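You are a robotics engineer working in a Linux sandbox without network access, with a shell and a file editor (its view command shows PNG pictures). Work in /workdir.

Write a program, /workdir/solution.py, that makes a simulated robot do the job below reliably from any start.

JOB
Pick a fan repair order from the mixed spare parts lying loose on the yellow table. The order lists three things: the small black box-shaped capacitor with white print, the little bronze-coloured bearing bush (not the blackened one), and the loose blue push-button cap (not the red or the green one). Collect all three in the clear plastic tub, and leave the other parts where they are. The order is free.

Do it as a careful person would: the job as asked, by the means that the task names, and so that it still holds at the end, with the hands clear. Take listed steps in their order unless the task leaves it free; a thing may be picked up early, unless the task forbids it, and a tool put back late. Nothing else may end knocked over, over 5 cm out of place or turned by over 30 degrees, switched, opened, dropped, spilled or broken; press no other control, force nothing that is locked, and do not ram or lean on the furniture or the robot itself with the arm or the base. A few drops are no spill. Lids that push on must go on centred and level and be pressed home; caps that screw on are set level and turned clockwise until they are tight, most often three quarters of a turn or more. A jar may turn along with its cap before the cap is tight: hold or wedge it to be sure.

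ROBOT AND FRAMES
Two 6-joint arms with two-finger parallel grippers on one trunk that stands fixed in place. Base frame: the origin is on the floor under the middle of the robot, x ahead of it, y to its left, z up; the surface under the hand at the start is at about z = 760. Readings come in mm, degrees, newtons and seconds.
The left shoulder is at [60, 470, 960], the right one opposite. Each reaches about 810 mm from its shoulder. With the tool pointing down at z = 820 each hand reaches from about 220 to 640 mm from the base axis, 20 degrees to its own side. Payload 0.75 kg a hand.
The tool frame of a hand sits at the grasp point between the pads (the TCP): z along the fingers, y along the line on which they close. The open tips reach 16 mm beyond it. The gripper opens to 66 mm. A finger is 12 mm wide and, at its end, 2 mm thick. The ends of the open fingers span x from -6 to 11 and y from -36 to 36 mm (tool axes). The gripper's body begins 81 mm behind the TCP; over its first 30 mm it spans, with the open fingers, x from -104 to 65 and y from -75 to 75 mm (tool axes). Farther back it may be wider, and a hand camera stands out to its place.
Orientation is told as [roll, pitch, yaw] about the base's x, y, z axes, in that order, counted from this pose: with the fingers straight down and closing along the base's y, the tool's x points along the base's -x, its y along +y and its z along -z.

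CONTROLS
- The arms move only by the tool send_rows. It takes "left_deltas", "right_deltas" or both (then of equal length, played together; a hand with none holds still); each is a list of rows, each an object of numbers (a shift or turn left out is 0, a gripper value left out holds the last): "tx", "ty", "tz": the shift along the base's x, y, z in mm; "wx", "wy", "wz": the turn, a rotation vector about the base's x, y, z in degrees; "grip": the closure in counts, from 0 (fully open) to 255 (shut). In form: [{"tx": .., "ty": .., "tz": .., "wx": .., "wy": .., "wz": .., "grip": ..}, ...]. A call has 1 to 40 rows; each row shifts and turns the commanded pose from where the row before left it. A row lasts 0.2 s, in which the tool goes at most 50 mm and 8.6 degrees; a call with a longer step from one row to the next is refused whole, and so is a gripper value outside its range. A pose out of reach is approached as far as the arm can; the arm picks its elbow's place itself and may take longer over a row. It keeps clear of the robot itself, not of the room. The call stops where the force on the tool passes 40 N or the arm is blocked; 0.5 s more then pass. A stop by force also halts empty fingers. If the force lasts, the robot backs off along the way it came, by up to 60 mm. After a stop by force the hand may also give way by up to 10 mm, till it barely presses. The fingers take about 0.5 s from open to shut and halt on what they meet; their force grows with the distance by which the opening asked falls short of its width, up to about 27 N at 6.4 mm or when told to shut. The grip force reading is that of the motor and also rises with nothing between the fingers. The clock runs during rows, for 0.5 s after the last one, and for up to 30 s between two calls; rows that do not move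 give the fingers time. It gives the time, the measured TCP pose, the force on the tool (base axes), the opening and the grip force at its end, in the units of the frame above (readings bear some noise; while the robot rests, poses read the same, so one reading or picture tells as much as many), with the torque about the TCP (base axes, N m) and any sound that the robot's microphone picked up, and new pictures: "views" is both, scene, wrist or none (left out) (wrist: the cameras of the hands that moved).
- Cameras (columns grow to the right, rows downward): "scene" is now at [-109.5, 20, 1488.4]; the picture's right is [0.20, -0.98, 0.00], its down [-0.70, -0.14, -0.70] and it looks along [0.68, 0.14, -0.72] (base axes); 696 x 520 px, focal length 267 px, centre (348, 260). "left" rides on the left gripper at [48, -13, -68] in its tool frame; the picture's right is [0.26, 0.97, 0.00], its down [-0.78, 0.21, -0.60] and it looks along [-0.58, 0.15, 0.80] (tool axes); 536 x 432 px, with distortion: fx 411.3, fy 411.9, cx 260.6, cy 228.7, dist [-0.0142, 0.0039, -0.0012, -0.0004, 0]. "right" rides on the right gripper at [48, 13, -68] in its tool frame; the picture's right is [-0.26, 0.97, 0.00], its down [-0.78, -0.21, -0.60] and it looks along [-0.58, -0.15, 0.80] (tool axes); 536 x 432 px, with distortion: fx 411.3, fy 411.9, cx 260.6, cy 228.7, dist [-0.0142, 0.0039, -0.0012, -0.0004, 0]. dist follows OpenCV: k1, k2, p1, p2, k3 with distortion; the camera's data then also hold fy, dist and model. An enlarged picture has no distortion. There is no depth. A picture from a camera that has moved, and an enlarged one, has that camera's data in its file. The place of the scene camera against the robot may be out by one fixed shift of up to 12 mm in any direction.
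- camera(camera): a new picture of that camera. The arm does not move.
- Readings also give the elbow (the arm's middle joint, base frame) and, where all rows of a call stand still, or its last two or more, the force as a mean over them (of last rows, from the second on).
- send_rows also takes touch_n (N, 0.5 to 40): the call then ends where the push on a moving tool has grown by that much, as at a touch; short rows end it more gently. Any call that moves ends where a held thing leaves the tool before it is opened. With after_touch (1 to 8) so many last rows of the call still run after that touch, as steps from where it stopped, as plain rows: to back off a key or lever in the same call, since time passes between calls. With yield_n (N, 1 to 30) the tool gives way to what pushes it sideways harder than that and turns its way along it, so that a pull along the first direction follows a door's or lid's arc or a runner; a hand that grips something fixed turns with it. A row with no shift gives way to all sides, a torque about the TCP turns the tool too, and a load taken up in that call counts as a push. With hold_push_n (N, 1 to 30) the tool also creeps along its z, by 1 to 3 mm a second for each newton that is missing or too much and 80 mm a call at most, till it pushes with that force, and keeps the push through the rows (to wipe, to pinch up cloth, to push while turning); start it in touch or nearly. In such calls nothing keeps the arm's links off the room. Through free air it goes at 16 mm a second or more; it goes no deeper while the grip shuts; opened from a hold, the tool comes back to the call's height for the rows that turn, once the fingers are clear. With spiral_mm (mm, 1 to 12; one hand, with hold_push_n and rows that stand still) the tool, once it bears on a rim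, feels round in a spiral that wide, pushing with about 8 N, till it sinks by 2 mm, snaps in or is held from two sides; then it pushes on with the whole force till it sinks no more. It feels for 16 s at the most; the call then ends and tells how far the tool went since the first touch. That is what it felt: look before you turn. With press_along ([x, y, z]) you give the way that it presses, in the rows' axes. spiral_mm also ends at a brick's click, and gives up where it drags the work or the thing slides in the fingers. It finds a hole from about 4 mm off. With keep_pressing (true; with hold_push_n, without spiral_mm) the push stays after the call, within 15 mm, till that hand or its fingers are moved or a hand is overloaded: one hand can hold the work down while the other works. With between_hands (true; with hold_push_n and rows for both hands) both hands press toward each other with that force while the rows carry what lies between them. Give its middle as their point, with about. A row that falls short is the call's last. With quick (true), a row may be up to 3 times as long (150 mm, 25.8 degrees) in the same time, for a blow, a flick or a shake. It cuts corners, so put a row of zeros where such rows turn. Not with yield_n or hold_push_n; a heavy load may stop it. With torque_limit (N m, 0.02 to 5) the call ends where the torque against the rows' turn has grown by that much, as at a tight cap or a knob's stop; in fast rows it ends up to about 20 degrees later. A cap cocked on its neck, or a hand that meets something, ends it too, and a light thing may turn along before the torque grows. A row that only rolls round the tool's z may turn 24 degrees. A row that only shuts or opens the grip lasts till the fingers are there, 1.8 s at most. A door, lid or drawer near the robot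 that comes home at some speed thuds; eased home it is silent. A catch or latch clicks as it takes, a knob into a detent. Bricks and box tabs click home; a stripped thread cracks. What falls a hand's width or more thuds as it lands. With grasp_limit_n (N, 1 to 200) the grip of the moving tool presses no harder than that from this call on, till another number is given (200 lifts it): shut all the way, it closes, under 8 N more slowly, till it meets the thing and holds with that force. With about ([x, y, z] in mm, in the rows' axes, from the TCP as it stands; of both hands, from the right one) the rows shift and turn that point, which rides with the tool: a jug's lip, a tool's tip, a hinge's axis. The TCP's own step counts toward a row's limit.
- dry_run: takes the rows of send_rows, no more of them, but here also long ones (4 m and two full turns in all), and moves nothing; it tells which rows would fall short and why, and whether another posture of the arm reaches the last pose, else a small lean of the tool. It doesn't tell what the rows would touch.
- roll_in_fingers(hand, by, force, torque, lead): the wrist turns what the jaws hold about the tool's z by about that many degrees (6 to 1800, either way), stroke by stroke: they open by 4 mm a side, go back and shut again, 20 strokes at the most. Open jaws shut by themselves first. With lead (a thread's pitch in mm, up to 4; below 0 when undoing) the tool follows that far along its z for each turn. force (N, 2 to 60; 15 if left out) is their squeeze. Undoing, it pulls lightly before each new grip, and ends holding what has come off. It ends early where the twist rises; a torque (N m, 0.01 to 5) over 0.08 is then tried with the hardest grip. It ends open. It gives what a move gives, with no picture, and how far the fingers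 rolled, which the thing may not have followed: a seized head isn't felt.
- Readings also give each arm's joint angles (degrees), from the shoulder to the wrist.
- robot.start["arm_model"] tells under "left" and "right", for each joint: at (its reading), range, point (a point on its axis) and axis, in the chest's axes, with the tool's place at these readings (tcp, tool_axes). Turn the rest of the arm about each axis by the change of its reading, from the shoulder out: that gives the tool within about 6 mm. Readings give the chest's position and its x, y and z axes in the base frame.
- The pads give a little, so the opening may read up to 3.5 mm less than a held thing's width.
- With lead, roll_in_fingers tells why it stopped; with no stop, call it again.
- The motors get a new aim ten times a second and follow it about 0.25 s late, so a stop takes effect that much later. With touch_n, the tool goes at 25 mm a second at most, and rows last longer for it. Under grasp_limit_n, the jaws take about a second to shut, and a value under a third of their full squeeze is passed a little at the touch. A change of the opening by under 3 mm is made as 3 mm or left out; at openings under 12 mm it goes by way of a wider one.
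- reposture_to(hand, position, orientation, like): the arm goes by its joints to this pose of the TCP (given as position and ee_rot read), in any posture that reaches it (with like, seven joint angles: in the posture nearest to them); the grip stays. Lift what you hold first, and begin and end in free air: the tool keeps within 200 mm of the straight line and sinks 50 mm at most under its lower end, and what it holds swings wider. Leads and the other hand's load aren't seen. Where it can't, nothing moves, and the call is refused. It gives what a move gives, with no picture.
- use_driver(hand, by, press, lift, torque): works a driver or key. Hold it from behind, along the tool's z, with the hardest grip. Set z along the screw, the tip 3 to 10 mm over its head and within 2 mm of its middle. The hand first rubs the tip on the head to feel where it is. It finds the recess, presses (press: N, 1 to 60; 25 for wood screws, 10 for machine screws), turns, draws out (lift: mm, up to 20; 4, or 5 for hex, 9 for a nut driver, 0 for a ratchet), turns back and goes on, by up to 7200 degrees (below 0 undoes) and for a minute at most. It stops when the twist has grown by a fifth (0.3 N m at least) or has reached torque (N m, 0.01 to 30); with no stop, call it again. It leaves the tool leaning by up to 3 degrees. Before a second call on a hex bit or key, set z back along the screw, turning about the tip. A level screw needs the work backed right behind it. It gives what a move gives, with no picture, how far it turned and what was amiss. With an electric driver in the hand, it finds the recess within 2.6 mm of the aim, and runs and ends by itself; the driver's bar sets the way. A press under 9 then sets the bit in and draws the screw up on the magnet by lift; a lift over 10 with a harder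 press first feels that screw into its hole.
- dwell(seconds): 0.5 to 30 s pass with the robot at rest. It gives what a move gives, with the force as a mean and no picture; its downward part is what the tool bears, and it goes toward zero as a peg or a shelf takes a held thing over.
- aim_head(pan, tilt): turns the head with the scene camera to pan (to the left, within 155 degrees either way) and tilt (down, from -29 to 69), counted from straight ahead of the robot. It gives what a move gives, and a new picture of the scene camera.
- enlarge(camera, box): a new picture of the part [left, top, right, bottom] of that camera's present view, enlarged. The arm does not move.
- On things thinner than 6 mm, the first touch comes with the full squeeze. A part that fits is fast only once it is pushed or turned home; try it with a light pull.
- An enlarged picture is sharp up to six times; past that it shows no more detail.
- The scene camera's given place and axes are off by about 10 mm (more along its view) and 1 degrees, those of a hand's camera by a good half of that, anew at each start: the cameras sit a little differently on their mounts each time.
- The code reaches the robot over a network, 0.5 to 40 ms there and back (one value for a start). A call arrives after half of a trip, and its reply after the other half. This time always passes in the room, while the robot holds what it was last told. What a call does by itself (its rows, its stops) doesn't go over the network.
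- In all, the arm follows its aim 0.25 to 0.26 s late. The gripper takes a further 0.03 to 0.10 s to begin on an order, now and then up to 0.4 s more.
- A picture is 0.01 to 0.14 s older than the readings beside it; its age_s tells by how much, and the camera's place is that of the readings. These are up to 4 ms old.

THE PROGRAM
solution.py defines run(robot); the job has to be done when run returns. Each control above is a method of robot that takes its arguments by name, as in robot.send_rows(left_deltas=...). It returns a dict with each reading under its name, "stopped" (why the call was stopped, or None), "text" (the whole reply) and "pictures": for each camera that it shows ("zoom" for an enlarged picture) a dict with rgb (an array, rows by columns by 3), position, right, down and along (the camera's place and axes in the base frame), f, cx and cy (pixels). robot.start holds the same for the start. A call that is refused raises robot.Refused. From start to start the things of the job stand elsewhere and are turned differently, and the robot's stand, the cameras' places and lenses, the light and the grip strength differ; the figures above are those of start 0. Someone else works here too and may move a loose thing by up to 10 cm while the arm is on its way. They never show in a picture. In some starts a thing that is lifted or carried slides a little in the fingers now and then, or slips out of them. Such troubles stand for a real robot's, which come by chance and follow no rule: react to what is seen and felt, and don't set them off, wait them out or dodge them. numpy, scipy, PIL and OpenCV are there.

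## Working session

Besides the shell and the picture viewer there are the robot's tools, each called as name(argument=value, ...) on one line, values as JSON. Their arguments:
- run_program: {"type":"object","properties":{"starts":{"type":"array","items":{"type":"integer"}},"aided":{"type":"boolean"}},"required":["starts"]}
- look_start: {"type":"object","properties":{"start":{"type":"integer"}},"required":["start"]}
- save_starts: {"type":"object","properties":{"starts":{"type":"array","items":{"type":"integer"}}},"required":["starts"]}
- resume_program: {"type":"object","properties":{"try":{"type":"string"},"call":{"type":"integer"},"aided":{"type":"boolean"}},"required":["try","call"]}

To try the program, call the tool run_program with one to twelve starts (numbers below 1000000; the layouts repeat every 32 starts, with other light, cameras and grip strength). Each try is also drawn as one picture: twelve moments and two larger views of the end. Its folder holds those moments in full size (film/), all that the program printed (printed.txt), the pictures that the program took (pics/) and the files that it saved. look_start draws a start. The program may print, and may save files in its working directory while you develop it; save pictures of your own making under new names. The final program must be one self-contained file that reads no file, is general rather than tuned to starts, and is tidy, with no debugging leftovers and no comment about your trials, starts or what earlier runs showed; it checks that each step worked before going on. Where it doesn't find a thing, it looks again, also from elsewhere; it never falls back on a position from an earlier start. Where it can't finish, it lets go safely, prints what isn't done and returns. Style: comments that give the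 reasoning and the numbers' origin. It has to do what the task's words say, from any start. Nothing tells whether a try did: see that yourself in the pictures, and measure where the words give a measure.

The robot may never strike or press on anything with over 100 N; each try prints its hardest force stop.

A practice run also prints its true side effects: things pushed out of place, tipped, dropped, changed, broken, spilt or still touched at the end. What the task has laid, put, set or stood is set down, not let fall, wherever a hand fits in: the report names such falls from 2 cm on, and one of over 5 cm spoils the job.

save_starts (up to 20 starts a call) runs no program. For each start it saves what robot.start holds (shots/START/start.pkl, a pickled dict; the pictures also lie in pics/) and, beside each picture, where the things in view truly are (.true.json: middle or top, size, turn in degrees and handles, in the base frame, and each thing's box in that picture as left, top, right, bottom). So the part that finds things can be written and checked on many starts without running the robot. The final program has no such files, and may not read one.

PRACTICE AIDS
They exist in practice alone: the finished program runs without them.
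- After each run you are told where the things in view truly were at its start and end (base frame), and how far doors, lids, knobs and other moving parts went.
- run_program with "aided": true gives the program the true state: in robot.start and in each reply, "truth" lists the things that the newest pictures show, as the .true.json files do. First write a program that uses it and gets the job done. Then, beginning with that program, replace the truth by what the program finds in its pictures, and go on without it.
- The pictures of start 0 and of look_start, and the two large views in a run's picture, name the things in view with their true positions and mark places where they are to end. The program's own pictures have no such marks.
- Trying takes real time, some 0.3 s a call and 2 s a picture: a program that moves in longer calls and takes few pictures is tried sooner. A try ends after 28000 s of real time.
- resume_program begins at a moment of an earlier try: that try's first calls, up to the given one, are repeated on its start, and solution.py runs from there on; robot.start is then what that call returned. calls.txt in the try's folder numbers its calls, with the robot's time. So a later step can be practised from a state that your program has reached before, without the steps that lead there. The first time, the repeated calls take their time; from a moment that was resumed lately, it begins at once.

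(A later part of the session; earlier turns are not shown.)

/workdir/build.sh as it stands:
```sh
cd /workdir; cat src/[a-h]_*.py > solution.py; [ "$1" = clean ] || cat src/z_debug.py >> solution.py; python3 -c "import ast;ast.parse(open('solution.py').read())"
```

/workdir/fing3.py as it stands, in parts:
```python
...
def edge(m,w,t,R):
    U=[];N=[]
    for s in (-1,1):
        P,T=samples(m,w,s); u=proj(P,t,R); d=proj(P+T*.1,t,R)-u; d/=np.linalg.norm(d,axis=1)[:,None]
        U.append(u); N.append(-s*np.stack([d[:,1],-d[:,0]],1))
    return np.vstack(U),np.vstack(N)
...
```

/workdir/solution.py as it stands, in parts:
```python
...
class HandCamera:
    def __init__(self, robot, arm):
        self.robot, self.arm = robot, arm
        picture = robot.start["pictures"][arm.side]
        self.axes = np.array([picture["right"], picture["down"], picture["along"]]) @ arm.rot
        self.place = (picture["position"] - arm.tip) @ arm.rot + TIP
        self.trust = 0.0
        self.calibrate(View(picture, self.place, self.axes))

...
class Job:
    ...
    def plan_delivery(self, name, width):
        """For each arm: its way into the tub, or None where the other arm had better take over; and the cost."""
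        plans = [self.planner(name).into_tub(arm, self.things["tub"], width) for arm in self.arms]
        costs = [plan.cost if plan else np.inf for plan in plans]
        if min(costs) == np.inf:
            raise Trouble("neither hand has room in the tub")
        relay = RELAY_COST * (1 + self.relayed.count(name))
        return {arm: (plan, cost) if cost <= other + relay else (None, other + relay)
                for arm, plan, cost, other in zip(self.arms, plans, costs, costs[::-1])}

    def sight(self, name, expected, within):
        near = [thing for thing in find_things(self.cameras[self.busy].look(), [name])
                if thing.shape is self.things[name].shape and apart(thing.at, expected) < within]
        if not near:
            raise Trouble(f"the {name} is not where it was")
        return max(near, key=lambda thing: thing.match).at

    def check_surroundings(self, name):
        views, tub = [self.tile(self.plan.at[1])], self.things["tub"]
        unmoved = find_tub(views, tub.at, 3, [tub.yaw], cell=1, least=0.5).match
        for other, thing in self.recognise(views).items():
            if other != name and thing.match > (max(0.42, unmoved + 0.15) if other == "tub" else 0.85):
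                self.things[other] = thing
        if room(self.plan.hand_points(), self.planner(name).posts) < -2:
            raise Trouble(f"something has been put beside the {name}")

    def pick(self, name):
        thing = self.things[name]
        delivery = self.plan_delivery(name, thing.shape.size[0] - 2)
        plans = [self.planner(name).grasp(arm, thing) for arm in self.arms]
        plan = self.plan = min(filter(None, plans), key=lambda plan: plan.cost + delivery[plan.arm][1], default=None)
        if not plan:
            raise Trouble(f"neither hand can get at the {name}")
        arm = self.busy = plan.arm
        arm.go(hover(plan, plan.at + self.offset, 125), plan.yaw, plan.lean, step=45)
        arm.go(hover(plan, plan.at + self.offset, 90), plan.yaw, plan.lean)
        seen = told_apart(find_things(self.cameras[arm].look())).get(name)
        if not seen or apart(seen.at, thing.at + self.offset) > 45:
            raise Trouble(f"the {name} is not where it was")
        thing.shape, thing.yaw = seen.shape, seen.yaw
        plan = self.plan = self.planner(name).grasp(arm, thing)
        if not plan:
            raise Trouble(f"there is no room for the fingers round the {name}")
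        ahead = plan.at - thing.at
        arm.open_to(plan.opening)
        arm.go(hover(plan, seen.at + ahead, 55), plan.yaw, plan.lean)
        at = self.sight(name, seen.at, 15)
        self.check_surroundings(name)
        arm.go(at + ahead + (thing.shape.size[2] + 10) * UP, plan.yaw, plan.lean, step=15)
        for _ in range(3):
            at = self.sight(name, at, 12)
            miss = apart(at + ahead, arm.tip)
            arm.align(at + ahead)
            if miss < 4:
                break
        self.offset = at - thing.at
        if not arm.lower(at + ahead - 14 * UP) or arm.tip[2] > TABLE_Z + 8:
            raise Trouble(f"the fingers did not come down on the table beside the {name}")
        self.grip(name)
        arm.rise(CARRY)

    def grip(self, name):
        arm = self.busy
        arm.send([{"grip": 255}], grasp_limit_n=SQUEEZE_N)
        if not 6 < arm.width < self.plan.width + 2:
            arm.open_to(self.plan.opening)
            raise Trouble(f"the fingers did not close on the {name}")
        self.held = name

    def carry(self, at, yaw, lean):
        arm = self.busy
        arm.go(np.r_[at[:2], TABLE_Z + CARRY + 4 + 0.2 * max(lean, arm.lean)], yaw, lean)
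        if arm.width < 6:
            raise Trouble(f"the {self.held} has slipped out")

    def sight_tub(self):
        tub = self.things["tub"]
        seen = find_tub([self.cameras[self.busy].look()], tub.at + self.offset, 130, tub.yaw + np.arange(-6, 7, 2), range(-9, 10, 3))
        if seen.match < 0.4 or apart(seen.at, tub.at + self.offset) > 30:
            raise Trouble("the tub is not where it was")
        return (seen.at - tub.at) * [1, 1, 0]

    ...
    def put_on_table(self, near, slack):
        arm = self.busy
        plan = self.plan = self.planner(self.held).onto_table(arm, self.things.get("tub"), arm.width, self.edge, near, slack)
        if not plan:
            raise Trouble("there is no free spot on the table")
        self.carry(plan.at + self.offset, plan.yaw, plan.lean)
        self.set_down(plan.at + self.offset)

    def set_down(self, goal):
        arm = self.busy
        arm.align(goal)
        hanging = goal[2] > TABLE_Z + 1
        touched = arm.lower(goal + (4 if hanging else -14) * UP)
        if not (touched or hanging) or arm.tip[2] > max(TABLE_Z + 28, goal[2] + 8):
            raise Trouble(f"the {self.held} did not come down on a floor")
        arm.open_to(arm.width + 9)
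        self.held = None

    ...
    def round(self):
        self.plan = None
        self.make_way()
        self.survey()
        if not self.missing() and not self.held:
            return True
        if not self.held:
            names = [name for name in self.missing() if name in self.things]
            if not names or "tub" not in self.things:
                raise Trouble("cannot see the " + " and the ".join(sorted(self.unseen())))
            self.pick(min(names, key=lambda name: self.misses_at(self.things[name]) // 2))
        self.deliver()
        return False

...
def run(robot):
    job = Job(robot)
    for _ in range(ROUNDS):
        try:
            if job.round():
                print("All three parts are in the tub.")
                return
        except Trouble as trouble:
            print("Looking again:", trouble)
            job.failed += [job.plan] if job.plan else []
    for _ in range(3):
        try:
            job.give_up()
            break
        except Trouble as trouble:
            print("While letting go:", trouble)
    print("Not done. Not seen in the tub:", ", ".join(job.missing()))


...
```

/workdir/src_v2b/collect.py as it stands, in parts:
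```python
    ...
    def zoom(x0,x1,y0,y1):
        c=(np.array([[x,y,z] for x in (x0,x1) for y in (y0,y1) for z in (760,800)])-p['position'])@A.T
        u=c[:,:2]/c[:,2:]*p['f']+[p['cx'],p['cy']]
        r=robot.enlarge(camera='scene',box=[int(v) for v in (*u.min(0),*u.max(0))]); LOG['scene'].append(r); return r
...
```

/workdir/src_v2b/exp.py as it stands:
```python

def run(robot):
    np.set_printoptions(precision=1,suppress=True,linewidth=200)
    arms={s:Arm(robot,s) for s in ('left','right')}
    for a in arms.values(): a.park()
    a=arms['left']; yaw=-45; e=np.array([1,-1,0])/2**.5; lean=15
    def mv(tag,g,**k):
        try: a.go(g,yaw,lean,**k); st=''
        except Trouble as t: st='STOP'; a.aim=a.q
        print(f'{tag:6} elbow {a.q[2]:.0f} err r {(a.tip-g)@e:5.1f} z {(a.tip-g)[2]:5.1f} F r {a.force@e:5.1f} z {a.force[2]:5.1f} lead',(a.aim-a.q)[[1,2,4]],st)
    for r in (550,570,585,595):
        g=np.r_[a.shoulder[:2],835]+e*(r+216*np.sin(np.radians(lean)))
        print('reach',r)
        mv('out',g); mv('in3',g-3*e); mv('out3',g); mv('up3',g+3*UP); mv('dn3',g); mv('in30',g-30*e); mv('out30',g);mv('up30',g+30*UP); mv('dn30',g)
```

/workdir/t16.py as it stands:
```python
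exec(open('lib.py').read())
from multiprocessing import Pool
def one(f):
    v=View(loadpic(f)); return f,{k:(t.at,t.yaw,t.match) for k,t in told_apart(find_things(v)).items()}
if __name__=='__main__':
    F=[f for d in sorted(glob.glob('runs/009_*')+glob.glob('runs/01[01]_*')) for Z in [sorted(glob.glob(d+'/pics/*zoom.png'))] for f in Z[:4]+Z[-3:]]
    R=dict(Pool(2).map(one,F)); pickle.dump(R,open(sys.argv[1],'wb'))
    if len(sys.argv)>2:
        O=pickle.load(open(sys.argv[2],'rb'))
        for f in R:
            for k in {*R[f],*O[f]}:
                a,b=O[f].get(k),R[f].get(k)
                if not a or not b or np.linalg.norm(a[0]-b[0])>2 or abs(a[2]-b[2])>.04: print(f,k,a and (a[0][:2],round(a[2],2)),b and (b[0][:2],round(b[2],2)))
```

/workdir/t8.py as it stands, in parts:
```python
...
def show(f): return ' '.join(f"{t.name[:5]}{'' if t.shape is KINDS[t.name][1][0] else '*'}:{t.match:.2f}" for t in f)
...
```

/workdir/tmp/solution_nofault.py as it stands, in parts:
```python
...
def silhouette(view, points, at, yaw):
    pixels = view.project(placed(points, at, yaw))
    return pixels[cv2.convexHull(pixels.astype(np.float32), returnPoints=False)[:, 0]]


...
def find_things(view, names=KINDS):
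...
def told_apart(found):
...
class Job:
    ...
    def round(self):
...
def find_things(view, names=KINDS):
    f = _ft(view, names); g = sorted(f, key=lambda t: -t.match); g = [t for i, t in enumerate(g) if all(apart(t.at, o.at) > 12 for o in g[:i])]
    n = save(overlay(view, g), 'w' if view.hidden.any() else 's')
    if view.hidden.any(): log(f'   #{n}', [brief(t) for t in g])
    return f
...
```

```bash
cd /workdir && cp tmp/solution_nofault.py solution.py && rm -rf src_v2b && cp -r src src_v2b && mkdir -p old && mv src/collect.py src/exp.py old/ && cat > src/a_base.py <<'EOF'
"""Picks a fan repair order: the capacitor, the bronze bush and the blue cap go into the clear tub.

The job runs in rounds. Each round surveys the table with the head camera and moves one part; the job is done when
a survey shows all three in the tub. The head camera only tells roughly where things are, so the hand's own camera
guides the fingers and heights are found by touch. A step that fails ends its round, and the next survey shows what
there is to deal with: a moved part, a moved tub, a part that has slipped out.

Lengths are in mm, angles in degrees and forces in N. Places are in the robot's base frame.
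"""
import math
from collections import Counter
from dataclasses import dataclass, replace
from itertools import product

import cv2
import numpy as np
from scipy import ndimage, optimize
from scipy.spatial import distance
from scipy.spatial.transform import Rotation

TABLE_Z = 761.0  # the table top is at 760; fingertips that touch it read about 1 mm more
TIP = np.array([2.8, 0.0, 15.7])  # the middle of the fingers' ends, from the TCP in tool axes
PARK = np.array([330.0, 400.0, 990.0])  # here the left hand leaves the head camera a free view; the right mirrors it
UP = np.array([0.0, 0.0, 1.0])
TOOL_DOWN = np.diag([-1.0, 1.0, -1.0])  # the tool's axes with the fingers straight down


class Trouble(Exception):
    """A step did not work out; the robot backs off and looks again."""


def turn(axes, degrees):
    return Rotation.from_euler(axes, degrees, degrees=True).as_matrix()


def turn_vector(rot):
    return Rotation.from_matrix(rot).as_rotvec(degrees=True)


def apart(a, b):
    """The distance as seen from above."""
    return np.linalg.norm((a - b)[..., :2], axis=-1)


def wrapped(degrees):
    return (degrees + 180) % 360 - 180


def heading(yaw):
    return np.array([np.cos(np.radians(yaw)), np.sin(np.radians(yaw)), 0.0])


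def tool_axes(yaw, lean):
    """The hand faces along yaw and closes across it; lean swings the fingers forward from straight down."""
    return turn("yz", [-lean, yaw]) @ TOOL_DOWN


# ---------------------------------------------------------------------------------------------------------------
# Moving an arm
# ---------------------------------------------------------------------------------------------------------------

class Arm:
    """Places the fingertips of one arm to within a millimetre or two of a reading.

    The joints are soft and have friction: a joint only starts once its command leads it by a certain angle, so plain
    rows end up to a centimetre off and small corrections are swallowed. Every move is therefore worked out in joint
    angles, each joint's lead is added, and the result is turned back into rows. `q` holds the joint angles as read
    and `aim` the commanded ones, or None while these are unknown (at first, and after a stop).
    """

    JOINTS = [0, 1, 3, 4, 5, 6]  # the model's joint 2 is fixed
    WAIST, SHOULDER, PITCH = 0, 1, 4  # places in `q`

    def __init__(self, robot, side):
        self.robot, self.side = robot, side
        self.model = {key: np.array(value, float) for key, value in robot.start["arm_model"][side].items()}
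        self.chest = np.array(robot.start["chest position"])
        self.shoulder = self.chest + self.model["point"][1]
        self.outward = np.sign(self.shoulder[1])
        self.home = PARK * [1, self.outward, 1]
        self.yaw = 0.0
        self.read(robot.start)
        self.aim = None

    def forward(self, q):
        """The fingertips' place, the tool's axes and the Jacobian (per degree) at these joint angles."""
        rot, shift, axes, points = np.eye(3), self.chest, [], []
        for j, angle in zip(self.JOINTS, q):
            axis, point = self.model["axis"][j], self.model["point"][j]
            axes.append(rot @ axis)
            points.append(rot @ point + shift)
            step = Rotation.from_rotvec(axis * (angle - self.model["at"][j]), degrees=True).as_matrix()
            shift, rot = shift + rot @ (point - step @ point), rot @ step
        tool = rot @ self.model["tool_axes"].T
        tip = rot @ self.model["tcp"] + shift + tool @ TIP
        jacobian = np.vstack([np.radians(np.cross(axes, tip - points)).T, np.transpose(axes)])
        return tip, tool, jacobian

    def inverse(self, tip, rot, q):
        """Joint angles near q for this pose. Newton steps of at most 15 degrees keep to the same posture."""
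        for _ in range(30):
            at, tool, jacobian = self.forward(q)
            miss = np.r_[tip - at, turn_vector(rot @ tool.T)]
            if abs(miss).max() < 0.01:
                return q
            step = np.linalg.lstsq(jacobian, miss, rcond=None)[0]
            q = q + step * min(1.0, 15.0 / abs(step).max())
        raise Trouble(f"the {self.side} arm cannot reach {tip.round()}")

    def read(self, reply):
        self.joints = reply[self.side + "_joint angles"]
        self.rot = turn("xyz", reply[self.side + "_ee_rot"]) @ TOOL_DOWN
        self.tip = reply[self.side + "_position"] + self.rot @ TIP
        # Yaw is counted on past 180 degrees, so that the wrist always turns back the way it came.
        self.yaw += wrapped(np.degrees(np.arctan2(-self.rot[0, 1], self.rot[1, 1])) - self.yaw)
        self.lean = np.degrees(np.arcsin(self.rot[:, 2] @ heading(self.yaw)))
        # The model is only good to 6 mm, so it is given the angles at which it agrees with the pose as read.
        self.q = self.inverse(self.tip, self.rot, np.array(self.joints)[self.JOINTS])
        self.width = reply[self.side + "_width"]
        self.lift_force = reply[self.side + "_wrist_force"][2]

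    def call(self, control, **arguments):
        """Runs a control. A refusal or a stop (force, blocked arm, lost part) is a Trouble and leaves `aim` unknown."""
        aim, self.aim = self.aim, None
        try:
            reply = control(**arguments)
        except self.robot.Refused as refusal:
            raise Trouble(str(refusal)) from None
        self.read(reply)
        if reply["stopped"]:
            raise Trouble(reply["stopped"])
        self.aim = aim

    def send(self, rows, **options):
        for first in range(0, len(rows), 40):  # a call takes 40 rows
            self.call(self.robot.send_rows, **{self.side + "_deltas": rows[first:first + 40]}, **options)

    def jump(self, tip, yaw=0.0, lean=0.0):
        """Goes to an absolute pose, which makes `aim` known. Only for free air: the tool may sink 50 mm on its way."""
        rot = tool_axes(yaw, lean)
        angles = Rotation.from_matrix(rot @ TOOL_DOWN).as_euler("xyz", degrees=True)
        self.call(self.robot.reposture_to, hand=self.side, position=(tip - rot @ TIP).tolist(),
                  orientation=angles.tolist(), like=self.joints)
        self.aim = self.inverse(tip, rot, self.q)

    def lead_band(self, tip):
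        """The leads (command less reading) at which each joint just moves backward and forward, as measured on the arm.

        Shoulder and elbow bear the arm's weight, so their bands lie off zero; the shoulder's grows with the reach.
        """
        return (np.array([-0.12, -0.5 - 0.004 * apart(tip, self.shoulder), -0.9, -0.1, -0.25, -0.15]),
                np.array([0.12, -0.1, 0.1, 0.1, 0.25, 0.15]))

    def steer(self, aims):
        """Takes the command through these joint angles, in rows within the limits of 50 mm and 8.6 degrees."""
        rows = []
        tip, rot, _ = self.forward(self.aim)
        for aim in aims:
            next_tip, next_rot, _ = self.forward(aim)
            shift = next_tip - tip - (next_rot - rot) @ TIP
            twist = turn_vector(next_rot @ rot.T)
            count = int(max(np.linalg.norm(shift) / 49, np.linalg.norm(twist) / 8.5)) + 1
            rows += [dict(zip(("tx", "ty", "tz", "wx", "wy", "wz"), (np.r_[shift, twist] / count).tolist()))] * count
            tip, rot = next_tip, next_rot
        self.aim = aims[-1]
        self.send(rows)

    def go(self, goal, yaw, lean, step=30.0):
        """Moves the fingertips in a straight line, by at most `step` mm and 7 degrees a row."""
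        start, end = np.r_[self.tip, self.yaw, self.lean], np.r_[goal, yaw, lean]
        way = end - start
        # The move eases in and out against overshoot: its middle is 30 % faster than its mean, its ends 30 % slower.
        count = int(1.3 * max(np.linalg.norm(way[:3]) / step, np.linalg.norm(way[3:]) / 7)) + 1
        q, lead, aims = self.q, self.aim - self.q, []
        for k in np.arange(1, count + 1) / count:
            pose = start + way * (k - 0.3 * np.sin(2 * np.pi * k) / (2 * np.pi))
            next_q = self.inverse(pose[:3], tool_axes(*pose[3:]), q)
            low, high = self.lead_band(pose[:3])
            lead = np.where(next_q - q > 0.05, high, np.where(next_q - q < -0.05, low, np.clip(lead, low, high)))
            q = next_q
            aims.append(q + lead)
        self.steer(aims)

    def rise(self, height):
        """Lifts the fingertips straight up to at least this height over the table."""
        if self.aim is None:
            # From 100 mm up, a jump that sinks by 50 mm still clears the tub's rim.
            self.send([{"tz": max(TABLE_Z + 100 - self.tip[2], 0.0) / 5}] * 5)
            self.jump(self.tip + 10 * UP, self.yaw, self.lean)
        elif self.tip[2] < TABLE_Z + height - 5:
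            self.go(np.r_[self.tip[:2], TABLE_Z + height], self.yaw, self.lean, step=15)

    def creep(self, sideways, down=0.0):
        """A step of a few mm. Waist and wrist pitch stick least and make it; the shoulder only joins in to go down."""
        joints = [self.WAIST, self.PITCH] + [self.SHOULDER] * (down > 0)
        count, step = len(joints), np.zeros(6)
        step[joints] = np.linalg.solve(self.forward(self.q)[2][:count, joints], np.r_[sideways[:2], -down][:count])
        # A joint that did not follow the last step keeps the lead it has built up, so its push grows step by step.
        old, (low, high) = self.aim - self.q, self.lead_band(self.tip)
        lead = np.where(step > 0.1, np.maximum(old, high), np.where(step < -0.1, np.minimum(old, low), old))
        # At -0.3 the shoulder is about to sink; at -0.8, well inside its band, it holds and presses on nothing.
        lead[self.SHOULDER] = max(old[self.SHOULDER], -0.3) if down else -0.8
        self.steer([self.q + step + lead])

    def align(self, goal):
        """Brings the fingertips over the goal."""
        for _ in range(4):
            if apart(goal, self.tip) > 1.0:
                self.creep(goal - self.tip)

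    def lower(self, goal):
        """Feels down toward the goal in steps of 2.5 mm, and tells whether the hand came to rest on something.

        Friction alone reads about 5 N, varies by 3 N and can hold the hand for a step or two. So a touch takes 12 N
        more while the hand still sinks, and the less the more steps it has stood still; four always count.
        """
        forces, stalls = [5.0], 0
        while self.tip[2] > goal[2] + 1.5:
            height = self.tip[2]
            self.creep(0.3 * (goal - self.tip), 2.5)
            stalls = stalls + 1 if height - self.tip[2] < 0.7 else 0
            if self.lift_force - np.median(forces) > (12, 4.5, 3, 2, -np.inf)[stalls]:
                self.creep(np.zeros(2))  # takes the push off again
                return True
            forces.append(self.lift_force)
        return False

    def open_to(self, width):
        self.send([{"grip": float(np.clip(255 * (1 - width / 66), 0, 255))}])  # 0 counts are 66 mm, 255 are shut
EOF
cat > src/b_vision.py <<'EOF'


# ---------------------------------------------------------------------------------------------------------------
# Pictures
# ---------------------------------------------------------------------------------------------------------------

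class View:
    """A picture without distortion, with its camera's geometry and its pixels sorted by colour."""

    def __init__(self, picture):
        self.focal = np.array([picture["f"], picture.get("fy", picture["f"])])
        self.middle = np.array([picture["cx"], picture["cy"]])
        self.position = np.array(picture["position"])
        self.axes = np.array([picture["right"], picture["down"], picture["along"]])
        rgb = np.ascontiguousarray(picture["rgb"], np.float32)
        if "dist" in picture:
            lens = np.diag([*self.focal, 1.0])
            lens[:2, 2] = self.middle
            size = rgb.shape[1::-1]
            maps = cv2.initUndistortRectifyMap(lens, np.array(picture["dist"]), None, lens, size, cv2.CV_32FC1)
            rgb = cv2.remap(rgb, *maps, cv2.INTER_LINEAR, borderMode=cv2.BORDER_REPLICATE)
        self.rgb = cv2.GaussianBlur(rgb, (0, 0), 0.8)  # evens out the grain
        self.hidden = np.zeros(rgb.shape[:2], bool)  # where the robot's own fingers are in the way
        self.sort_colours()

    def sort_colours(self):
        """Colours are taken relative to the yellow table in the same picture, which cancels light and colour cast."""
        r, g, b = self.rgb.transpose(2, 0, 1)
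        yellow = (g > 0.7 * r) & (g < 1.08 * r) & (b < 0.65 * g) & (r > 70)
        tr, tg, tb = np.median(self.rgb[yellow], axis=0) if yellow.any() else (200.0, 168.0, 84.0)
        hue = g / (r + 1) * tr / tg  # 1 on the table, lit or shaded; about 0.7 on bronze and 0.3 on red
        chroma = (r + g - 2 * b) / (tr + tg - 2 * tb)  # 1 on the lit table, 0 on black, grey and white
        self.brightness = r / tr
        self.pale = np.float32((b - (r + g) * tb / (tr + tg)) / tr)  # the blue that yellow lacks: print, tub, glare
        red = (hue < 0.55) & (b > 0.6 * g) & (r > 0.3 * tr)
        blue = (b > 1.3 * r + 0.04 * tr) & (b > g)
        green = (g > 1.2 * r + 0.05 * tr) & (g > 1.3 * b)
        # The blurred edge of a red thing on yellow looks bronze. A shadow is dim, but unlike black it stays yellow.
        bronze = (hue < 0.89) & (b < 0.62 * g) & (r > 0.25 * tr) & ~grown(red, 3)
        dark = (self.brightness + np.maximum(chroma, 0) < 0.47) & ~grown(red | blue | green, 2)
        # The strict tests lose about a pixel of blurred edge, which is given back.
        self.masks = {"red": grown(red, 1), "blue": grown(blue, 1), "dark": grown(dark, 1),
                      "green": green, "bronze": bronze}
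        self.table = (abs(hue - 1) < 0.11) & (chroma > 0.3 * self.brightness) & ~dark

    def strokes(self, widest):
        """How far pale lines of up to so many pixels' width stand out from their surroundings."""
        return cv2.morphologyEx(self.pale, cv2.MORPH_TOPHAT, np.ones((int(widest) | 1,) * 2, np.uint8))

    def project(self, points):
        local = (points - self.position) @ self.axes.T
        return self.middle + self.focal * local[..., :2] / np.maximum(local[..., 2:], 1.0)

    def on_plane(self, pixel, z):
        ray = np.r_[(pixel - self.middle) / self.focal, 1.0] @ self.axes
        return self.position + ray * (z - self.position[2]) / min(ray[2], -0.01)

    def scale(self, point):
        """Pixels per mm at this point."""
        return self.focal[0] / np.maximum((point - self.position) @ self.axes[2], 1.0)


def sample(image, pixels, beyond=0.0):
    rows_columns = [pixels[..., 1], pixels[..., 0]]
    return ndimage.map_coordinates(np.asarray(image, np.float32), rows_columns, order=1, cval=beyond)


def grown(mask, pixels):
    disc = cv2.getStructuringElement(cv2.MORPH_ELLIPSE, (2 * pixels + 1,) * 2)
    return cv2.dilate(mask.astype(np.uint8), disc) > 0


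def contours(mask):
    return cv2.findContours(np.uint8(mask), cv2.RETR_EXTERNAL, cv2.CHAIN_APPROX_NONE)[0]


def area(polygon):
    return cv2.contourArea(polygon.astype(np.float32))


def filled(polygon, size):
    return cv2.fillPoly(np.zeros(size, np.uint8), [np.round(polygon * 16).astype(np.int32)], 1, shift=4) > 0


def outside(polygon, pixels):
    """How far each pixel lies outside a convex polygon; negative inside it."""
    sides = np.roll(polygon, -1, axis=0) - polygon
    normals = sides[:, ::-1] * [1, -1] / (np.linalg.norm(sides, axis=1, keepdims=True) + 1e-9)
    return (pixels @ normals.T - (polygon * normals).sum(axis=1)).max(axis=1)
EOF
python3 - <<'EOF'
exec(open('/workdir/src_v2b/a_base.py').read()); exec(open('/workdir/src_v2b/b_vision.py').read()); exec(open('/workdir/src_v2b/c_things.py').read())
import json,glob
from PIL import Image
def loadpic(f):
    j=json.load(open(f[:-4]+'.json')); j={k:(np.array(v) if isinstance(v,list) else v) for k,v in j.items()}; j['rgb']=np.array(Image.open(f).convert('RGB')); return j
out={}
for d in sorted(glob.glob('/workdir/runs/011_*')):
  for f in sorted(glob.glob(d+'/pics/*zoom.png'))[1:3]:
    v=View(loadpic(f)); r,g,b=v.rgb.transpose(2,0,1); y=v.table; tr,tg,tb=np.median(v.rgb[y],axis=0); hue=g/(r+1)*tr/tg
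    for k,t in told_apart(find_things(v)).items():
        if k in('bronze bush','red cap'): m=filled(silhouette(v,t.shape.points*.7,t.at,0),y.shape); out.setdefault(k,[]).append(round(float(np.median(hue[m])),2))
print(out)
EOF
```

```text
{'red cap': [0.32, 0.3, 0.29, 0.32, 0.3, 0.29, 0.28, 0.33, 0.29, 0.31, 0.3, 0.3, 0.29, 0.28], 'bronze bush': [0.71, 0.7, 0.71, 0.72, 0.71, 0.72, 0.71, 0.71, 0.7, 0.69, 0.69, 0.72, 0.72, 0.71, 0.71, 0.72, 0.71, 0.72, 0.7, 0.7, 0.7, 0.7]}
```

```bash
cd /workdir && cat > src/c_things.py <<'EOF'


# ---------------------------------------------------------------------------------------------------------------
# Finding the parts and the tub
# ---------------------------------------------------------------------------------------------------------------

class Shape:
    """A convex body as it rests on the table: points on its skin, about the middle of its foot.

    `turns` tells whether its yaw matters, and `tabs` how far thin tabs may stand out along its x and y.
    """

    def __init__(self, points, turns=True, tabs=(0, 0)):
        self.points = np.array(points, float)
        self.size = np.ptp(self.points, axis=0)
        self.turns, self.tabs = turns, np.array(tabs)


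def lathe(*profile):
    """Points on a round body, from (radius, height) pairs."""
    angles = np.radians(np.arange(0, 360, 15))
    return np.array([(r * np.cos(a), r * np.sin(a), z) for r, z in profile for a in angles])


def capacitor(length, width, height):
    """The capacitor on one of its faces. Its 8 mm solder tabs point along its 27 mm edge."""
    corners = [(x * length / 2, y * width / 2, z) for x in (-1, 1) for y in (-1, 1) for z in (0, height)]
    return Shape(corners, tabs=(8 * (length == 27), 8 * (width == 27)))


# The parts' own sizes. Each kind has its colour and its ways of resting: the usual one, then those after a fall. The
# parts that stay are listed too, to be told from the wanted ones and kept clear of.
CAP_SKIN = lathe((7.2, 0), (7.2, 16.5), (6, 18))
CAP = [Shape(CAP_SKIN, turns=False), Shape(CAP_SKIN[:, ::-1] + [-9, 0, 7.2])]
BUSH = [Shape(lathe((5.1, 0), (6.9, 2.5), (7.5, 5.5), (6.9, 8.5), (5.1, 11)), turns=False)]  # nearly a ball
KINDS = {
    "capacitor": ("dark", [capacitor(37, 27, 15), capacitor(37, 15, 27), capacitor(27, 15, 37)]),
    "bronze bush": ("bronze", BUSH),
    "blue cap": ("blue", CAP),
    "red cap": ("red", CAP),
    "green cap": ("green", CAP),
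    "blackened bush": ("dark", BUSH),
    "knob": ("dark", [Shape(lathe((20.5, 0), (20.5, 4), (14.5, 27)), turns=False)]),
    "guard nut": ("dark", [Shape(lathe((33, 0), (33, 13)), turns=False)]),
}


@dataclass
class Thing:
    name: str
    at: np.ndarray  # the middle of its foot
    yaw: float
    shape: Shape
    match: float  # how well its model explains the picture


def placed(points, at, yaw):
    cos, sin = np.cos(np.radians(yaw)), np.sin(np.radians(yaw))
    return points @ np.array([[cos, sin, 0], [-sin, cos, 0], [0, 0, 1]]) + at


def silhouette(view, points, at, yaw):
    pixels = view.project(placed(points, at, yaw))
    return pixels[cv2.convexHull(pixels.astype(np.float32), returnPoints=False)[:, 0]]


def fit_shape(view, name, shape, blob, unseen, outline):
    """Slides and turns a shape on the table until its silhouette has the blob's outline; None if the size is wrong."""
    start = np.r_[view.on_plane(np.argwhere(blob).mean(axis=0)[::-1], TABLE_Z + shape.size[2] / 2)[:2], TABLE_Z]
    if not 0.3 < blob.sum() / area(silhouette(view, shape.points, start, 45)) < 1.7:
        return None
    soft = 1.0 + view.scale(start)  # misses of over a pixel and a millimetre count as outliers
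    # The capacitor's glossy sides may mirror the table, so that only its top looks black: both outlines are allowed.
    top = shape.points[shape.points[:, 2] == shape.size[2]] if name == "capacitor" else None

    def misses(pose):
        at, yaw = start + np.r_[pose[:2], 0], pose[2] * shape.turns
        miss = outside(silhouette(view, shape.points, at, yaw), outline) + 0.5  # outline pixels lie half a pixel in
        if top is not None:
            top_miss = outside(silhouette(view, top, at, yaw), outline) + 0.5
            miss = np.minimum(abs(miss), np.hypot(top_miss, 0.3 * soft))
        return np.arctan(miss / soft)

    poses = [np.array([0, 0, yaw], float) for yaw in (range(0, 180, 10) if shape.turns else [0])]
    poses.sort(key=lambda pose: np.sum(misses(pose) ** 2))
    fits = [optimize.least_squares(misses, pose, max_nfev=25, x_scale=[1, 1, 3]) for pose in poses[:4]]
    pose = min(fits, key=lambda fit: fit.cost).x
    at, yaw = start + np.r_[pose[:2], 0], pose[2] * shape.turns

    # The match is the overlap of model and blob, about 0.9 for the right shape. Close calls go to the usual way of
    # resting and to a shape in full view, and white print (on 15 % of its top) tells the capacitor from the knob.
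    hull = silhouette(view, shape.points, at, yaw)
    model = filled(hull, blob.shape) & ~unseen
    lacking = model & ~blob
    sides, hint = 0, -0.05 * (shape is not KINDS[name][1][0]) - 0.4 * max(0.0, 1 - model.sum() / area(hull))
    if top is not None:
        sides = (lacking & ~filled(silhouette(view, top, at, yaw), blob.shape)).sum()
        label = view.strokes(7 * view.scale(at))[filled(silhouette(view, top * [0.8, 0.8, 1], at, yaw), blob.shape)]
        hint += np.clip((label > 0.07).sum() / max(label.size, 1) - 0.08, -0.05, 0.1)
    overlap = (model & blob).sum() / (blob.sum() + lacking.sum() - 0.5 * sides)
    return Thing(name, at, yaw, shape, overlap + hint)


def blobs(view, colour, hidden):
    """Convex patches of a colour that have a part's size (50 to 6000 square mm) and the table around them."""
    size = hidden.shape
    for contour in contours(cv2.morphologyEx(np.uint8(view.masks[colour] & ~hidden), cv2.MORPH_CLOSE, np.ones((3, 3)))):
        scale = view.scale(view.on_plane(contour[:, 0].mean(axis=0), TABLE_Z))
        if not max(30, 50 * scale ** 2) < area(contour) < 6000 * scale ** 2:
            continue
        blob = filled(contour, size)
        if colour == "dark":
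            # Glare is filled in. Then what is under 6.6 mm wide is cut off, such as solder tabs in the shade.
            blob |= filled(cv2.convexHull(contour), size) & ~view.table
            blob &= grown(~grown(~blob & ~hidden, int(3.3 * scale)), int(4.3 * scale))
        around = grown(blob, 6) & ~grown(blob, 3) & ~hidden
        if view.table[around].sum() > 0.3 * around.sum():
            yield filled(cv2.convexHull(cv2.findNonZero(np.uint8(blob))), size) & ~hidden


def find_things(view, names=KINDS):
    """All that the blobs on the table could be, among these kinds. One blob may have several readings."""
    patches = [contour for contour in contours(view.table) if area(contour) > 0.02 * view.table.size]
    if not patches:
        return []
    hidden = view.hidden | grown(~filled(cv2.convexHull(np.vstack(patches)), view.hidden.shape), 2)
    hidden[[0, -1]] = hidden[:, [0, -1]] = True
    white = (view.pale > 0.18) & (view.brightness > 0.45) & ~grown(view.masks["blue"], 2)
    found = []
    for colour in sorted({KINDS[name][0] for name in names}):
        others = np.any([white] + [mask for other, mask in view.masks.items() if other != colour], axis=0)
        for blob in blobs(view, colour, hidden):
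            # A finger, the tub's rim or another part may cover this one, so an edge beside them tells nothing.
            unseen = hidden | others & ~blob
            outline = np.argwhere(blob & grown(~blob, 1) & ~grown(unseen, 2))[:, ::-1]
            if len(outline) >= 12:
                found += [fit_shape(view, name, shape, blob, unseen, outline[::1 + len(outline) // 100])
                          for name in names if KINDS[name][0] == colour for shape in KINDS[name][1]]
    return [thing for thing in found if thing and thing.match > 0.55]


def told_apart(found):
    """There is one part of each kind, and a blob is only one part: names are given out, best match first."""
    things = {}
    for thing in sorted(found, key=lambda thing: -thing.match):
        rivals = [other for other in things.values() if KINDS[other.name][0] == KINDS[thing.name][0]]
        if thing.match > 0.7 and thing.name not in things and all(
                apart(thing.at, other.at) > 0.4 * (thing.shape.size[1] + other.shape.size[1]) for other in rivals):
            things[thing.name] = thing
    return things


def rounded_box(half_x, half_y, corner, height, spacing):
    """Evenly spaced points round a level rectangle with rounded corners."""
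    angles = np.radians(np.arange(0.5, 361))
    normals = np.c_[np.cos(angles), np.sin(angles)]
    points = np.sign(normals) * [half_x - corner, half_y - corner] + corner * normals
    length = np.r_[0, np.cumsum(np.linalg.norm(np.diff(points, axis=0), axis=1))]
    steps = np.arange(0, length[-1], spacing)
    x, y = (np.interp(steps, length, column) for column in points.T)
    return np.c_[x, y, np.full(len(steps), height)]


# The clear tub (120 x 164 x 40) only shows as pale lines: its rim, which is the plainest and gets twice the points,
# the step under the rim, its foot and a ring in its floor.
TUB_RIM = rounded_box(58, 79, 17, 40, 1.5)
TUB_FOOT = rounded_box(47.5, 69, 13, 3, 3)
TUB_LINES = [TUB_RIM, rounded_box(55.5, 76.5, 17, 32, 3), TUB_FOOT, rounded_box(39, 61, 9, 5, 3)]


def line_evidence(view, scale):
    """For each pixel: 0.7 on a pale line, -0.3 on bare table, 0 where no line could be seen; and where one could."""
    ridge = np.clip(view.strokes(16 * scale) / 0.07 - 0.3, 0, 1)
    # The lines are widened by about a millimetre, which is as exact as the model is.
    ridge = cv2.dilate(ridge, np.ones((int(0.5 * scale + 0.6) * 2 + 1,) * 2, np.uint8))
    ridge = cv2.GaussianBlur(ridge, (0, 0), 0.7 * scale)
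    seen = cv2.blur(np.float32(view.table), (int(24 * scale),) * 2) > 0.3
    seen &= ~view.hidden & ~grown(view.masks["dark"], 3)
    return (ridge - 0.3) * seen, seen


def find_tub(views, middle, reach, yaws, rises=(0,), cell=1.5, least=0.5):
    """The pose within `reach` of `middle` at which the tub's lines lie best on the pale lines in the views.

    Each line is correlated with the evidence as projected onto the plane at its own height. `rises` allows for an
    error in the camera's height. The match is the mean evidence: about 0.45 to 0.7 for the tub and up to 0.3 for
    stray lines. It is scaled down where under the share `least` of the lines is in view.
    """
    scales = [view.focal[0] / np.linalg.norm(middle - view.position) for view in views]
    evidence, seen = zip(*map(line_evidence, views, scales))

    def gather(images, points):
        # Far points crowd into few pixels, and count the less for it.
        return sum(sample(image, view.project(points)) * np.minimum(view.scale(points) / scale, 1) ** 2
                   for view, image, scale in zip(views, images, scales)).astype(np.float32)

    side = int(102 / cell)  # half the tub's diagonal
    half = side + int(reach / cell)
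    grid = np.mgrid[-half:half + 1, -half:half + 1, :1][..., 0].transpose(1, 2, 0) * cell + middle
    poses = []
    for rise in rises:
        planes = [gather(evidence, grid + (rise + line[0, 2]) * UP) for line in TUB_LINES]
        for yaw in yaws:
            score = 0
            for line, plane in zip(TUB_LINES, planes):
                stencil = np.zeros((2 * side + 1,) * 2, np.float32)
                np.add.at(stencil, tuple(np.round(placed(line, 0, yaw)[:, :2] / cell + side).astype(int).T), 1)
                score = score + cv2.matchTemplate(plane, stencil, cv2.TM_CCORR)
            row, column = np.unravel_index(score.argmax(), score.shape)
            poses.append((score.max(), grid[row + side, column + side] + rise * UP, yaw))
    score, at, yaw = max(poses, key=lambda pose: pose[0])
    points = placed(np.vstack(TUB_LINES), at, yaw)
    return Thing("tub", at, yaw, None, score / max(gather(seen, points).sum(), least * len(points)))


def inside(tub, at, margin=0.0):
    """Whether a place is in the tub. The bound is its wall, 5 mm beyond its foot: no part outside comes that near."""
    return bool(np.all(abs(placed(at - tub.at, 0, -tub.yaw)[:2]) < TUB_FOOT.max(axis=0)[:2] + 5 + margin))


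def table_grid(xs, ys):
    return np.mgrid[xs, ys, TABLE_Z:TABLE_Z + 1][..., 0].transpose(1, 2, 0)


def front_edge(view):
    """The x of the table's front edge: the farthest line across the picture with a step of 10 % down in brightness."""
    grid = table_grid(np.s_[190:460:2], np.s_[-500:300:5])
    shade = sample(view.brightness, view.project(grid)) + 0.01
    dimmer = np.median(shade[:-4] / shade[4:], axis=1) < 0.9
    return grid[:-4, 0, 0][dimmer].max(initial=190)
EOF
cat > src/d_fingers.py <<'EOF'


# ---------------------------------------------------------------------------------------------------------------
# The hand cameras
# ---------------------------------------------------------------------------------------------------------------

# The last 25 mm of a finger as its camera sees it: the corners of its outline in tool axes, with the jaws shut.
FINGER_EDGE = np.array([[12.9, 12.35, -9.3], [7.87, 1.5, 15.7], [7.87, -0.1, 15.7],
                        [-2.15, -0.1, 15.7], [-10.8, 2.2, -9.3]])


class HandCamera:
    """A hand's camera, calibrated on the two fingers in its own picture.

    Its given place is some mm off, and the whole hand is some mm from where it is read. Once the camera's place
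    against the fingers is known, a part is measured against the very fingers that grip it, and both errors drop out.
    """

    def __init__(self, robot, arm):
        self.robot, self.arm = robot, arm
        view = View(robot.start["pictures"][arm.side])
        self.place = (view.position - arm.tip) @ arm.rot + TIP  # place and axes are kept in tool axes
        self.axes = view.axes @ arm.rot
        self.trust = 0.0  # the share of the fingers' outline that the best calibration so far explains
        self.calibrate(view)

    def finger(self, sign):
        return (FINGER_EDGE + [0, self.arm.width / 2, 0]) * [1, sign, 1]

    def edges(self, view):
        """Pixels along both fingers' outlines, and their outward normals."""
        pixels, normals = [], []
        for sign in (-1, 1):
            corners = view.project(self.finger(sign))
            for a, b, count in zip(corners, corners[1:], (16, 2, 10, 16)):
                pixels += list(np.linspace(a, b, count + 2)[1:-1])
                normals += [(b - a)[::-1] * [-sign, sign] / np.linalg.norm(b - a)] * count
        return np.array(pixels), np.array(normals)

    def calibrate(self, view):
        """Fits the outlines to the edges of the black fingers, and keeps the result if it is the best so far."""
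        light = np.minimum(view.brightness, 0.9)  # glints are to be no stronger edges than the table
        smooth = cv2.GaussianBlur(light, (0, 0), 1.5)
        # First a search over the camera's place, to about 20 mm each way.
        shifts = np.mgrid[-80:81:3, -80:81:3].reshape(2, -1, 1).transpose(1, 2, 0)
        view.axes, places = self.axes, []
        for depth in np.arange(-20, 21, 2.0):
            view.position = self.place + depth * self.axes[2]
            pixels, normals = self.edges(view)
            outer, inner = (sample(smooth, pixels + side * normals + shifts, np.nan) for side in (4, -4))
            contrast = np.nan_to_num(outer - inner).mean(axis=1)
            sideways = shifts[contrast.argmax(), 0] @ self.axes[:2] / view.scale(TIP)
            places.append((contrast.max(), view.position - sideways))
        view.position = max(places, key=lambda place: place[0])[1]
        # Then a fit to the steepest edge near each outline pixel. The given axes are good to about a degree, so a
        # degree of change counts like a pixel of miss.
        for reach in (8, 4):
            pixels, normals = self.edges(view)
            steps = np.arange(-reach, reach, 0.25)
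            profiles = sample(light, pixels[:, None] + steps[:, None] * normals[:, None], np.nan)
            slopes = np.nan_to_num(np.gradient(profiles, 0.25, axis=1))
            seen = pixels + steps[slopes.argmax(axis=1), None] * normals
            sharp = slopes.max(axis=1) > 0.04

            def misses(pose):
                view.position, view.axes = pose[:3], self.axes @ turn("xyz", pose[3:])
                return np.r_[((self.edges(view)[0] - seen) * normals).sum(axis=1) * sharp, pose[3:]]

            pose = optimize.least_squares(misses, np.r_[view.position, 0, 0, 0], loss="soft_l1", f_scale=0.7).x
            share = (sharp & (abs(misses(pose)[:-3]) < 1.0)).reshape(2, -1).mean(axis=1).min()
        if share > max(self.trust, 0.5):
            self.place, self.axes, self.trust = view.position, view.axes, share

    def look(self):
        """A new picture with the fingers masked out, placed by the arm's readings."""
        view = View(self.robot.camera(camera=self.arm.side)["pictures"][self.arm.side])
        if self.trust < 0.9:
            self.calibrate(view)
        view.position, view.axes = self.place, self.axes
        for sign in (-1, 1):
            corners = view.project(self.finger(sign))
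            # The finger's two long edges are drawn on to beyond the picture's border.
            near, far = (end + 20 * (end - tip) for tip, end in (corners[[1, 0]], corners[[3, 4]]))
            view.hidden |= grown(filled(np.vstack([near, corners, far]), view.hidden.shape), 4)
        view.position = self.arm.tip + self.arm.rot @ (self.place - TIP)
        view.axes = self.axes @ self.arm.rot.T
        return view
EOF
cat > src/e_plan.py <<'EOF'


# ---------------------------------------------------------------------------------------------------------------
# Choosing the hand's pose
# ---------------------------------------------------------------------------------------------------------------

WRIST = 216.0  # from the fingertips back to the wrist's pitch axis
RELEASE = 9.0  # the fingers open by this much to let go: clear of the part, yet slim enough for the tub


@dataclass
class Plan:
    """A pose of one hand's fingertips, for gripping or for letting go. An easy one costs about 0, a tight one 50."""

    cost: float
    arm: Arm
    at: np.ndarray
    yaw: float
    lean: float
    opening: float
    load: float = 0.0  # how far a held part reaches ahead of the fingers' middle and behind it

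    def hand_points(self):
        """Points on the tapering fingers, the camera, the gripper's body and the held part."""
        fingers = [(x, sign * (self.opening / 2 + y), -h) for h in (0, 9, 18, 27, 36, 45, 56) for sign in (-1, 1)
                   for x in (-5.5 - 0.35 * h, 0, 5.5 + 0.21 * h) for y in (0, 2 + 0.45 * h)]
        camera = [(x, y, z) for x, z in ((35, -76), (48, -70), (60, -78)) for y in (-24, -8, 8, 24)]
        body = [(x, y, -97) for x in (-107, 62) for y in range(-75, 76, 15)]
        held = [(x * self.load, y * (self.opening - RELEASE) / 2, 0)
                for x, y in product(np.linspace(-1, 1, 5), repeat=2) if self.load]
        return np.array(fingers + camera + body + held) @ tool_axes(self.yaw, self.lean).T + self.at

    def like(self, other):
        return (self.arm is other.arm and apart(self.at, other.at) < 20
                and abs(self.yaw - other.yaw) < 20 and abs(self.lean - other.lean) < 10)


def bearing(arm, at):
    return np.degrees(np.arctan2(*(at - arm.shoulder)[1::-1]))


def posts_of(thing):
    """A thing as upright posts: rows of x, y, radius and height. The tub's wall flares, so its foot stands 12 high."""
    if thing.name == "tub":
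        groups = [(TUB_RIM[::4], 3, 40), (TUB_FOOT[::2], 0, 12)]
    elif thing.shape.turns:
        half = thing.shape.size[:2] / 2 + thing.shape.tabs - 4
        grid = [(x * half[0], y * half[1], 0) for x, y in product(np.linspace(-1, 1, 5), repeat=2)]
        groups = [(np.array(grid), 4.5, thing.shape.size[2])]
    else:
        groups = [(np.zeros((1, 3)), thing.shape.size[0] / 2, thing.shape.size[2])]
    return np.vstack([np.c_[placed(points, thing.at, thing.yaw)[:, :2], np.tile([radius, top], (len(points), 1))]
                      for points, radius, top in groups])


def room(points, posts):
    """The least gap, up to 50 mm, that these points leave to the posts as they come straight down to their places."""
    posts = posts[apart(posts[:, :2], points[0, :2]) < 200]
    beside = distance.cdist(points[:, :2], posts[:, :2]) - posts[:, 2]
    above = points[:, 2:] - TABLE_Z - posts[:, 3]
    return np.maximum(beside, above).min(initial=50.0)


def stance_cost(arm, at, yaw, lean):
    """The hand works best upright and facing away from its shoulder; a lean extends its reach.

    With the wrist over 580 mm out the arm is nearly straight and its force reading goes wild; under 170 it is folded.
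    """
    x, y, _ = at - arm.shoulder
    swing = abs(wrapped(yaw - math.degrees(math.atan2(y, x))))
    back = WRIST * math.sin(math.radians(lean))
    reach = math.hypot(x - back * math.cos(math.radians(yaw)), y - back * math.sin(math.radians(yaw)))
    if not 170 < reach < 580 or swing > 115:
        return np.inf
    return 0.03 * swing + 0.1 * lean + 0.006 * lean ** 2 + 0.02 * max(0.0, reach - 545, 220 - reach) ** 2


class Planner:
    """Finds hand poses that miss the `posts` and, as far as may be, the `loose` posts of the parts in the tub."""

    def __init__(self, posts, loose, failed):
        self.posts, self.loose, self.failed = posts, loose, failed

    def cheapest(self, plans, wanted):
        """The best plan or None. Less room than `wanted` costs extra, and so does repeating a plan that has failed."""
        best = None
        for plan in sorted(plans, key=lambda plan: plan.cost):
            if plan.cost >= (best.cost if best else np.inf):
                break
            points = plan.hand_points()
            free = room(points, self.posts)
            plan.cost += 60 * max(0.0, 1 - free / wanted) ** 2 + 12 * sum(map(plan.like, self.failed))
            plan.cost += 20 * max(0.0, 1 - room(points, self.loose) / 8) ** 2
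            if free > 0 and (not best or plan.cost < best.cost):
                best = plan
        return best

    def grasp(self, arm, thing):
        """A round part is gripped from any side; another one across two faces, at need 6 mm off its middle."""
        shape, radial = thing.shape, bearing(arm, thing.at)
        if shape.turns:
            # Which side has the tabs is not known, so the opening allows for them on both.
            grips = [(thing.yaw + 90 * (axis + 1) + half, shape.size[axis], 2 * shape.tabs[axis], shift)
                     for axis, half, shift in product((0, 1), (0, 180), (0, -6, 6))]
        else:
            grips = [(radial + swing, shape.size[0], 0, 0) for swing in range(-105, 106, 15)]
        plans = []
        # 9 mm to spare at each finger, or 5 in a tight spot, cover an aim that is good to about 3 mm.
        for (yaw, width, tabs, shift), lean, spare in product(grips, (0, 7, 14, 20, 25, 30, 35), (18, 10)):
            yaw = radial + wrapped(yaw - radial)
            # Leaning fingers reach past the part, so that they pass through its middle 5 mm above the table.
            at = thing.at + (shift + 5 * np.tan(np.radians(lean))) * heading(yaw)
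            cost = stance_cost(arm, at, yaw, lean) + tabs + 3 * abs(shift) + 0.5 * (18 - spare) + 0.15 * lean
            # The camera should have a free line of sight to the part.
            sight = at + np.linspace([15, 0, -28], [45, 0, -84], 8) @ tool_axes(yaw, lean).T
            plans.append(Plan(cost + 6 * (room(sight, self.posts) < 8), arm, at, yaw, lean, width + tabs + spare))
        return self.cheapest(plans, 12)

    def set_down(self, arm, spots, width, wanted):
        load = 22 if width > 22 else 8  # half of the capacitor with its tabs, or half of a small part
        plans = []
        for at, cost in spots:
            for yaw, lean in product(bearing(arm, at) + np.array([-25, 0, 25]), range(0, 51, 5)):
                plans.append(Plan(cost + stance_cost(arm, at, yaw, lean), arm, at, yaw, lean, width + RELEASE, load))
        return self.cheapest(plans, wanted)

    def into_tub(self, arm, tub, width):
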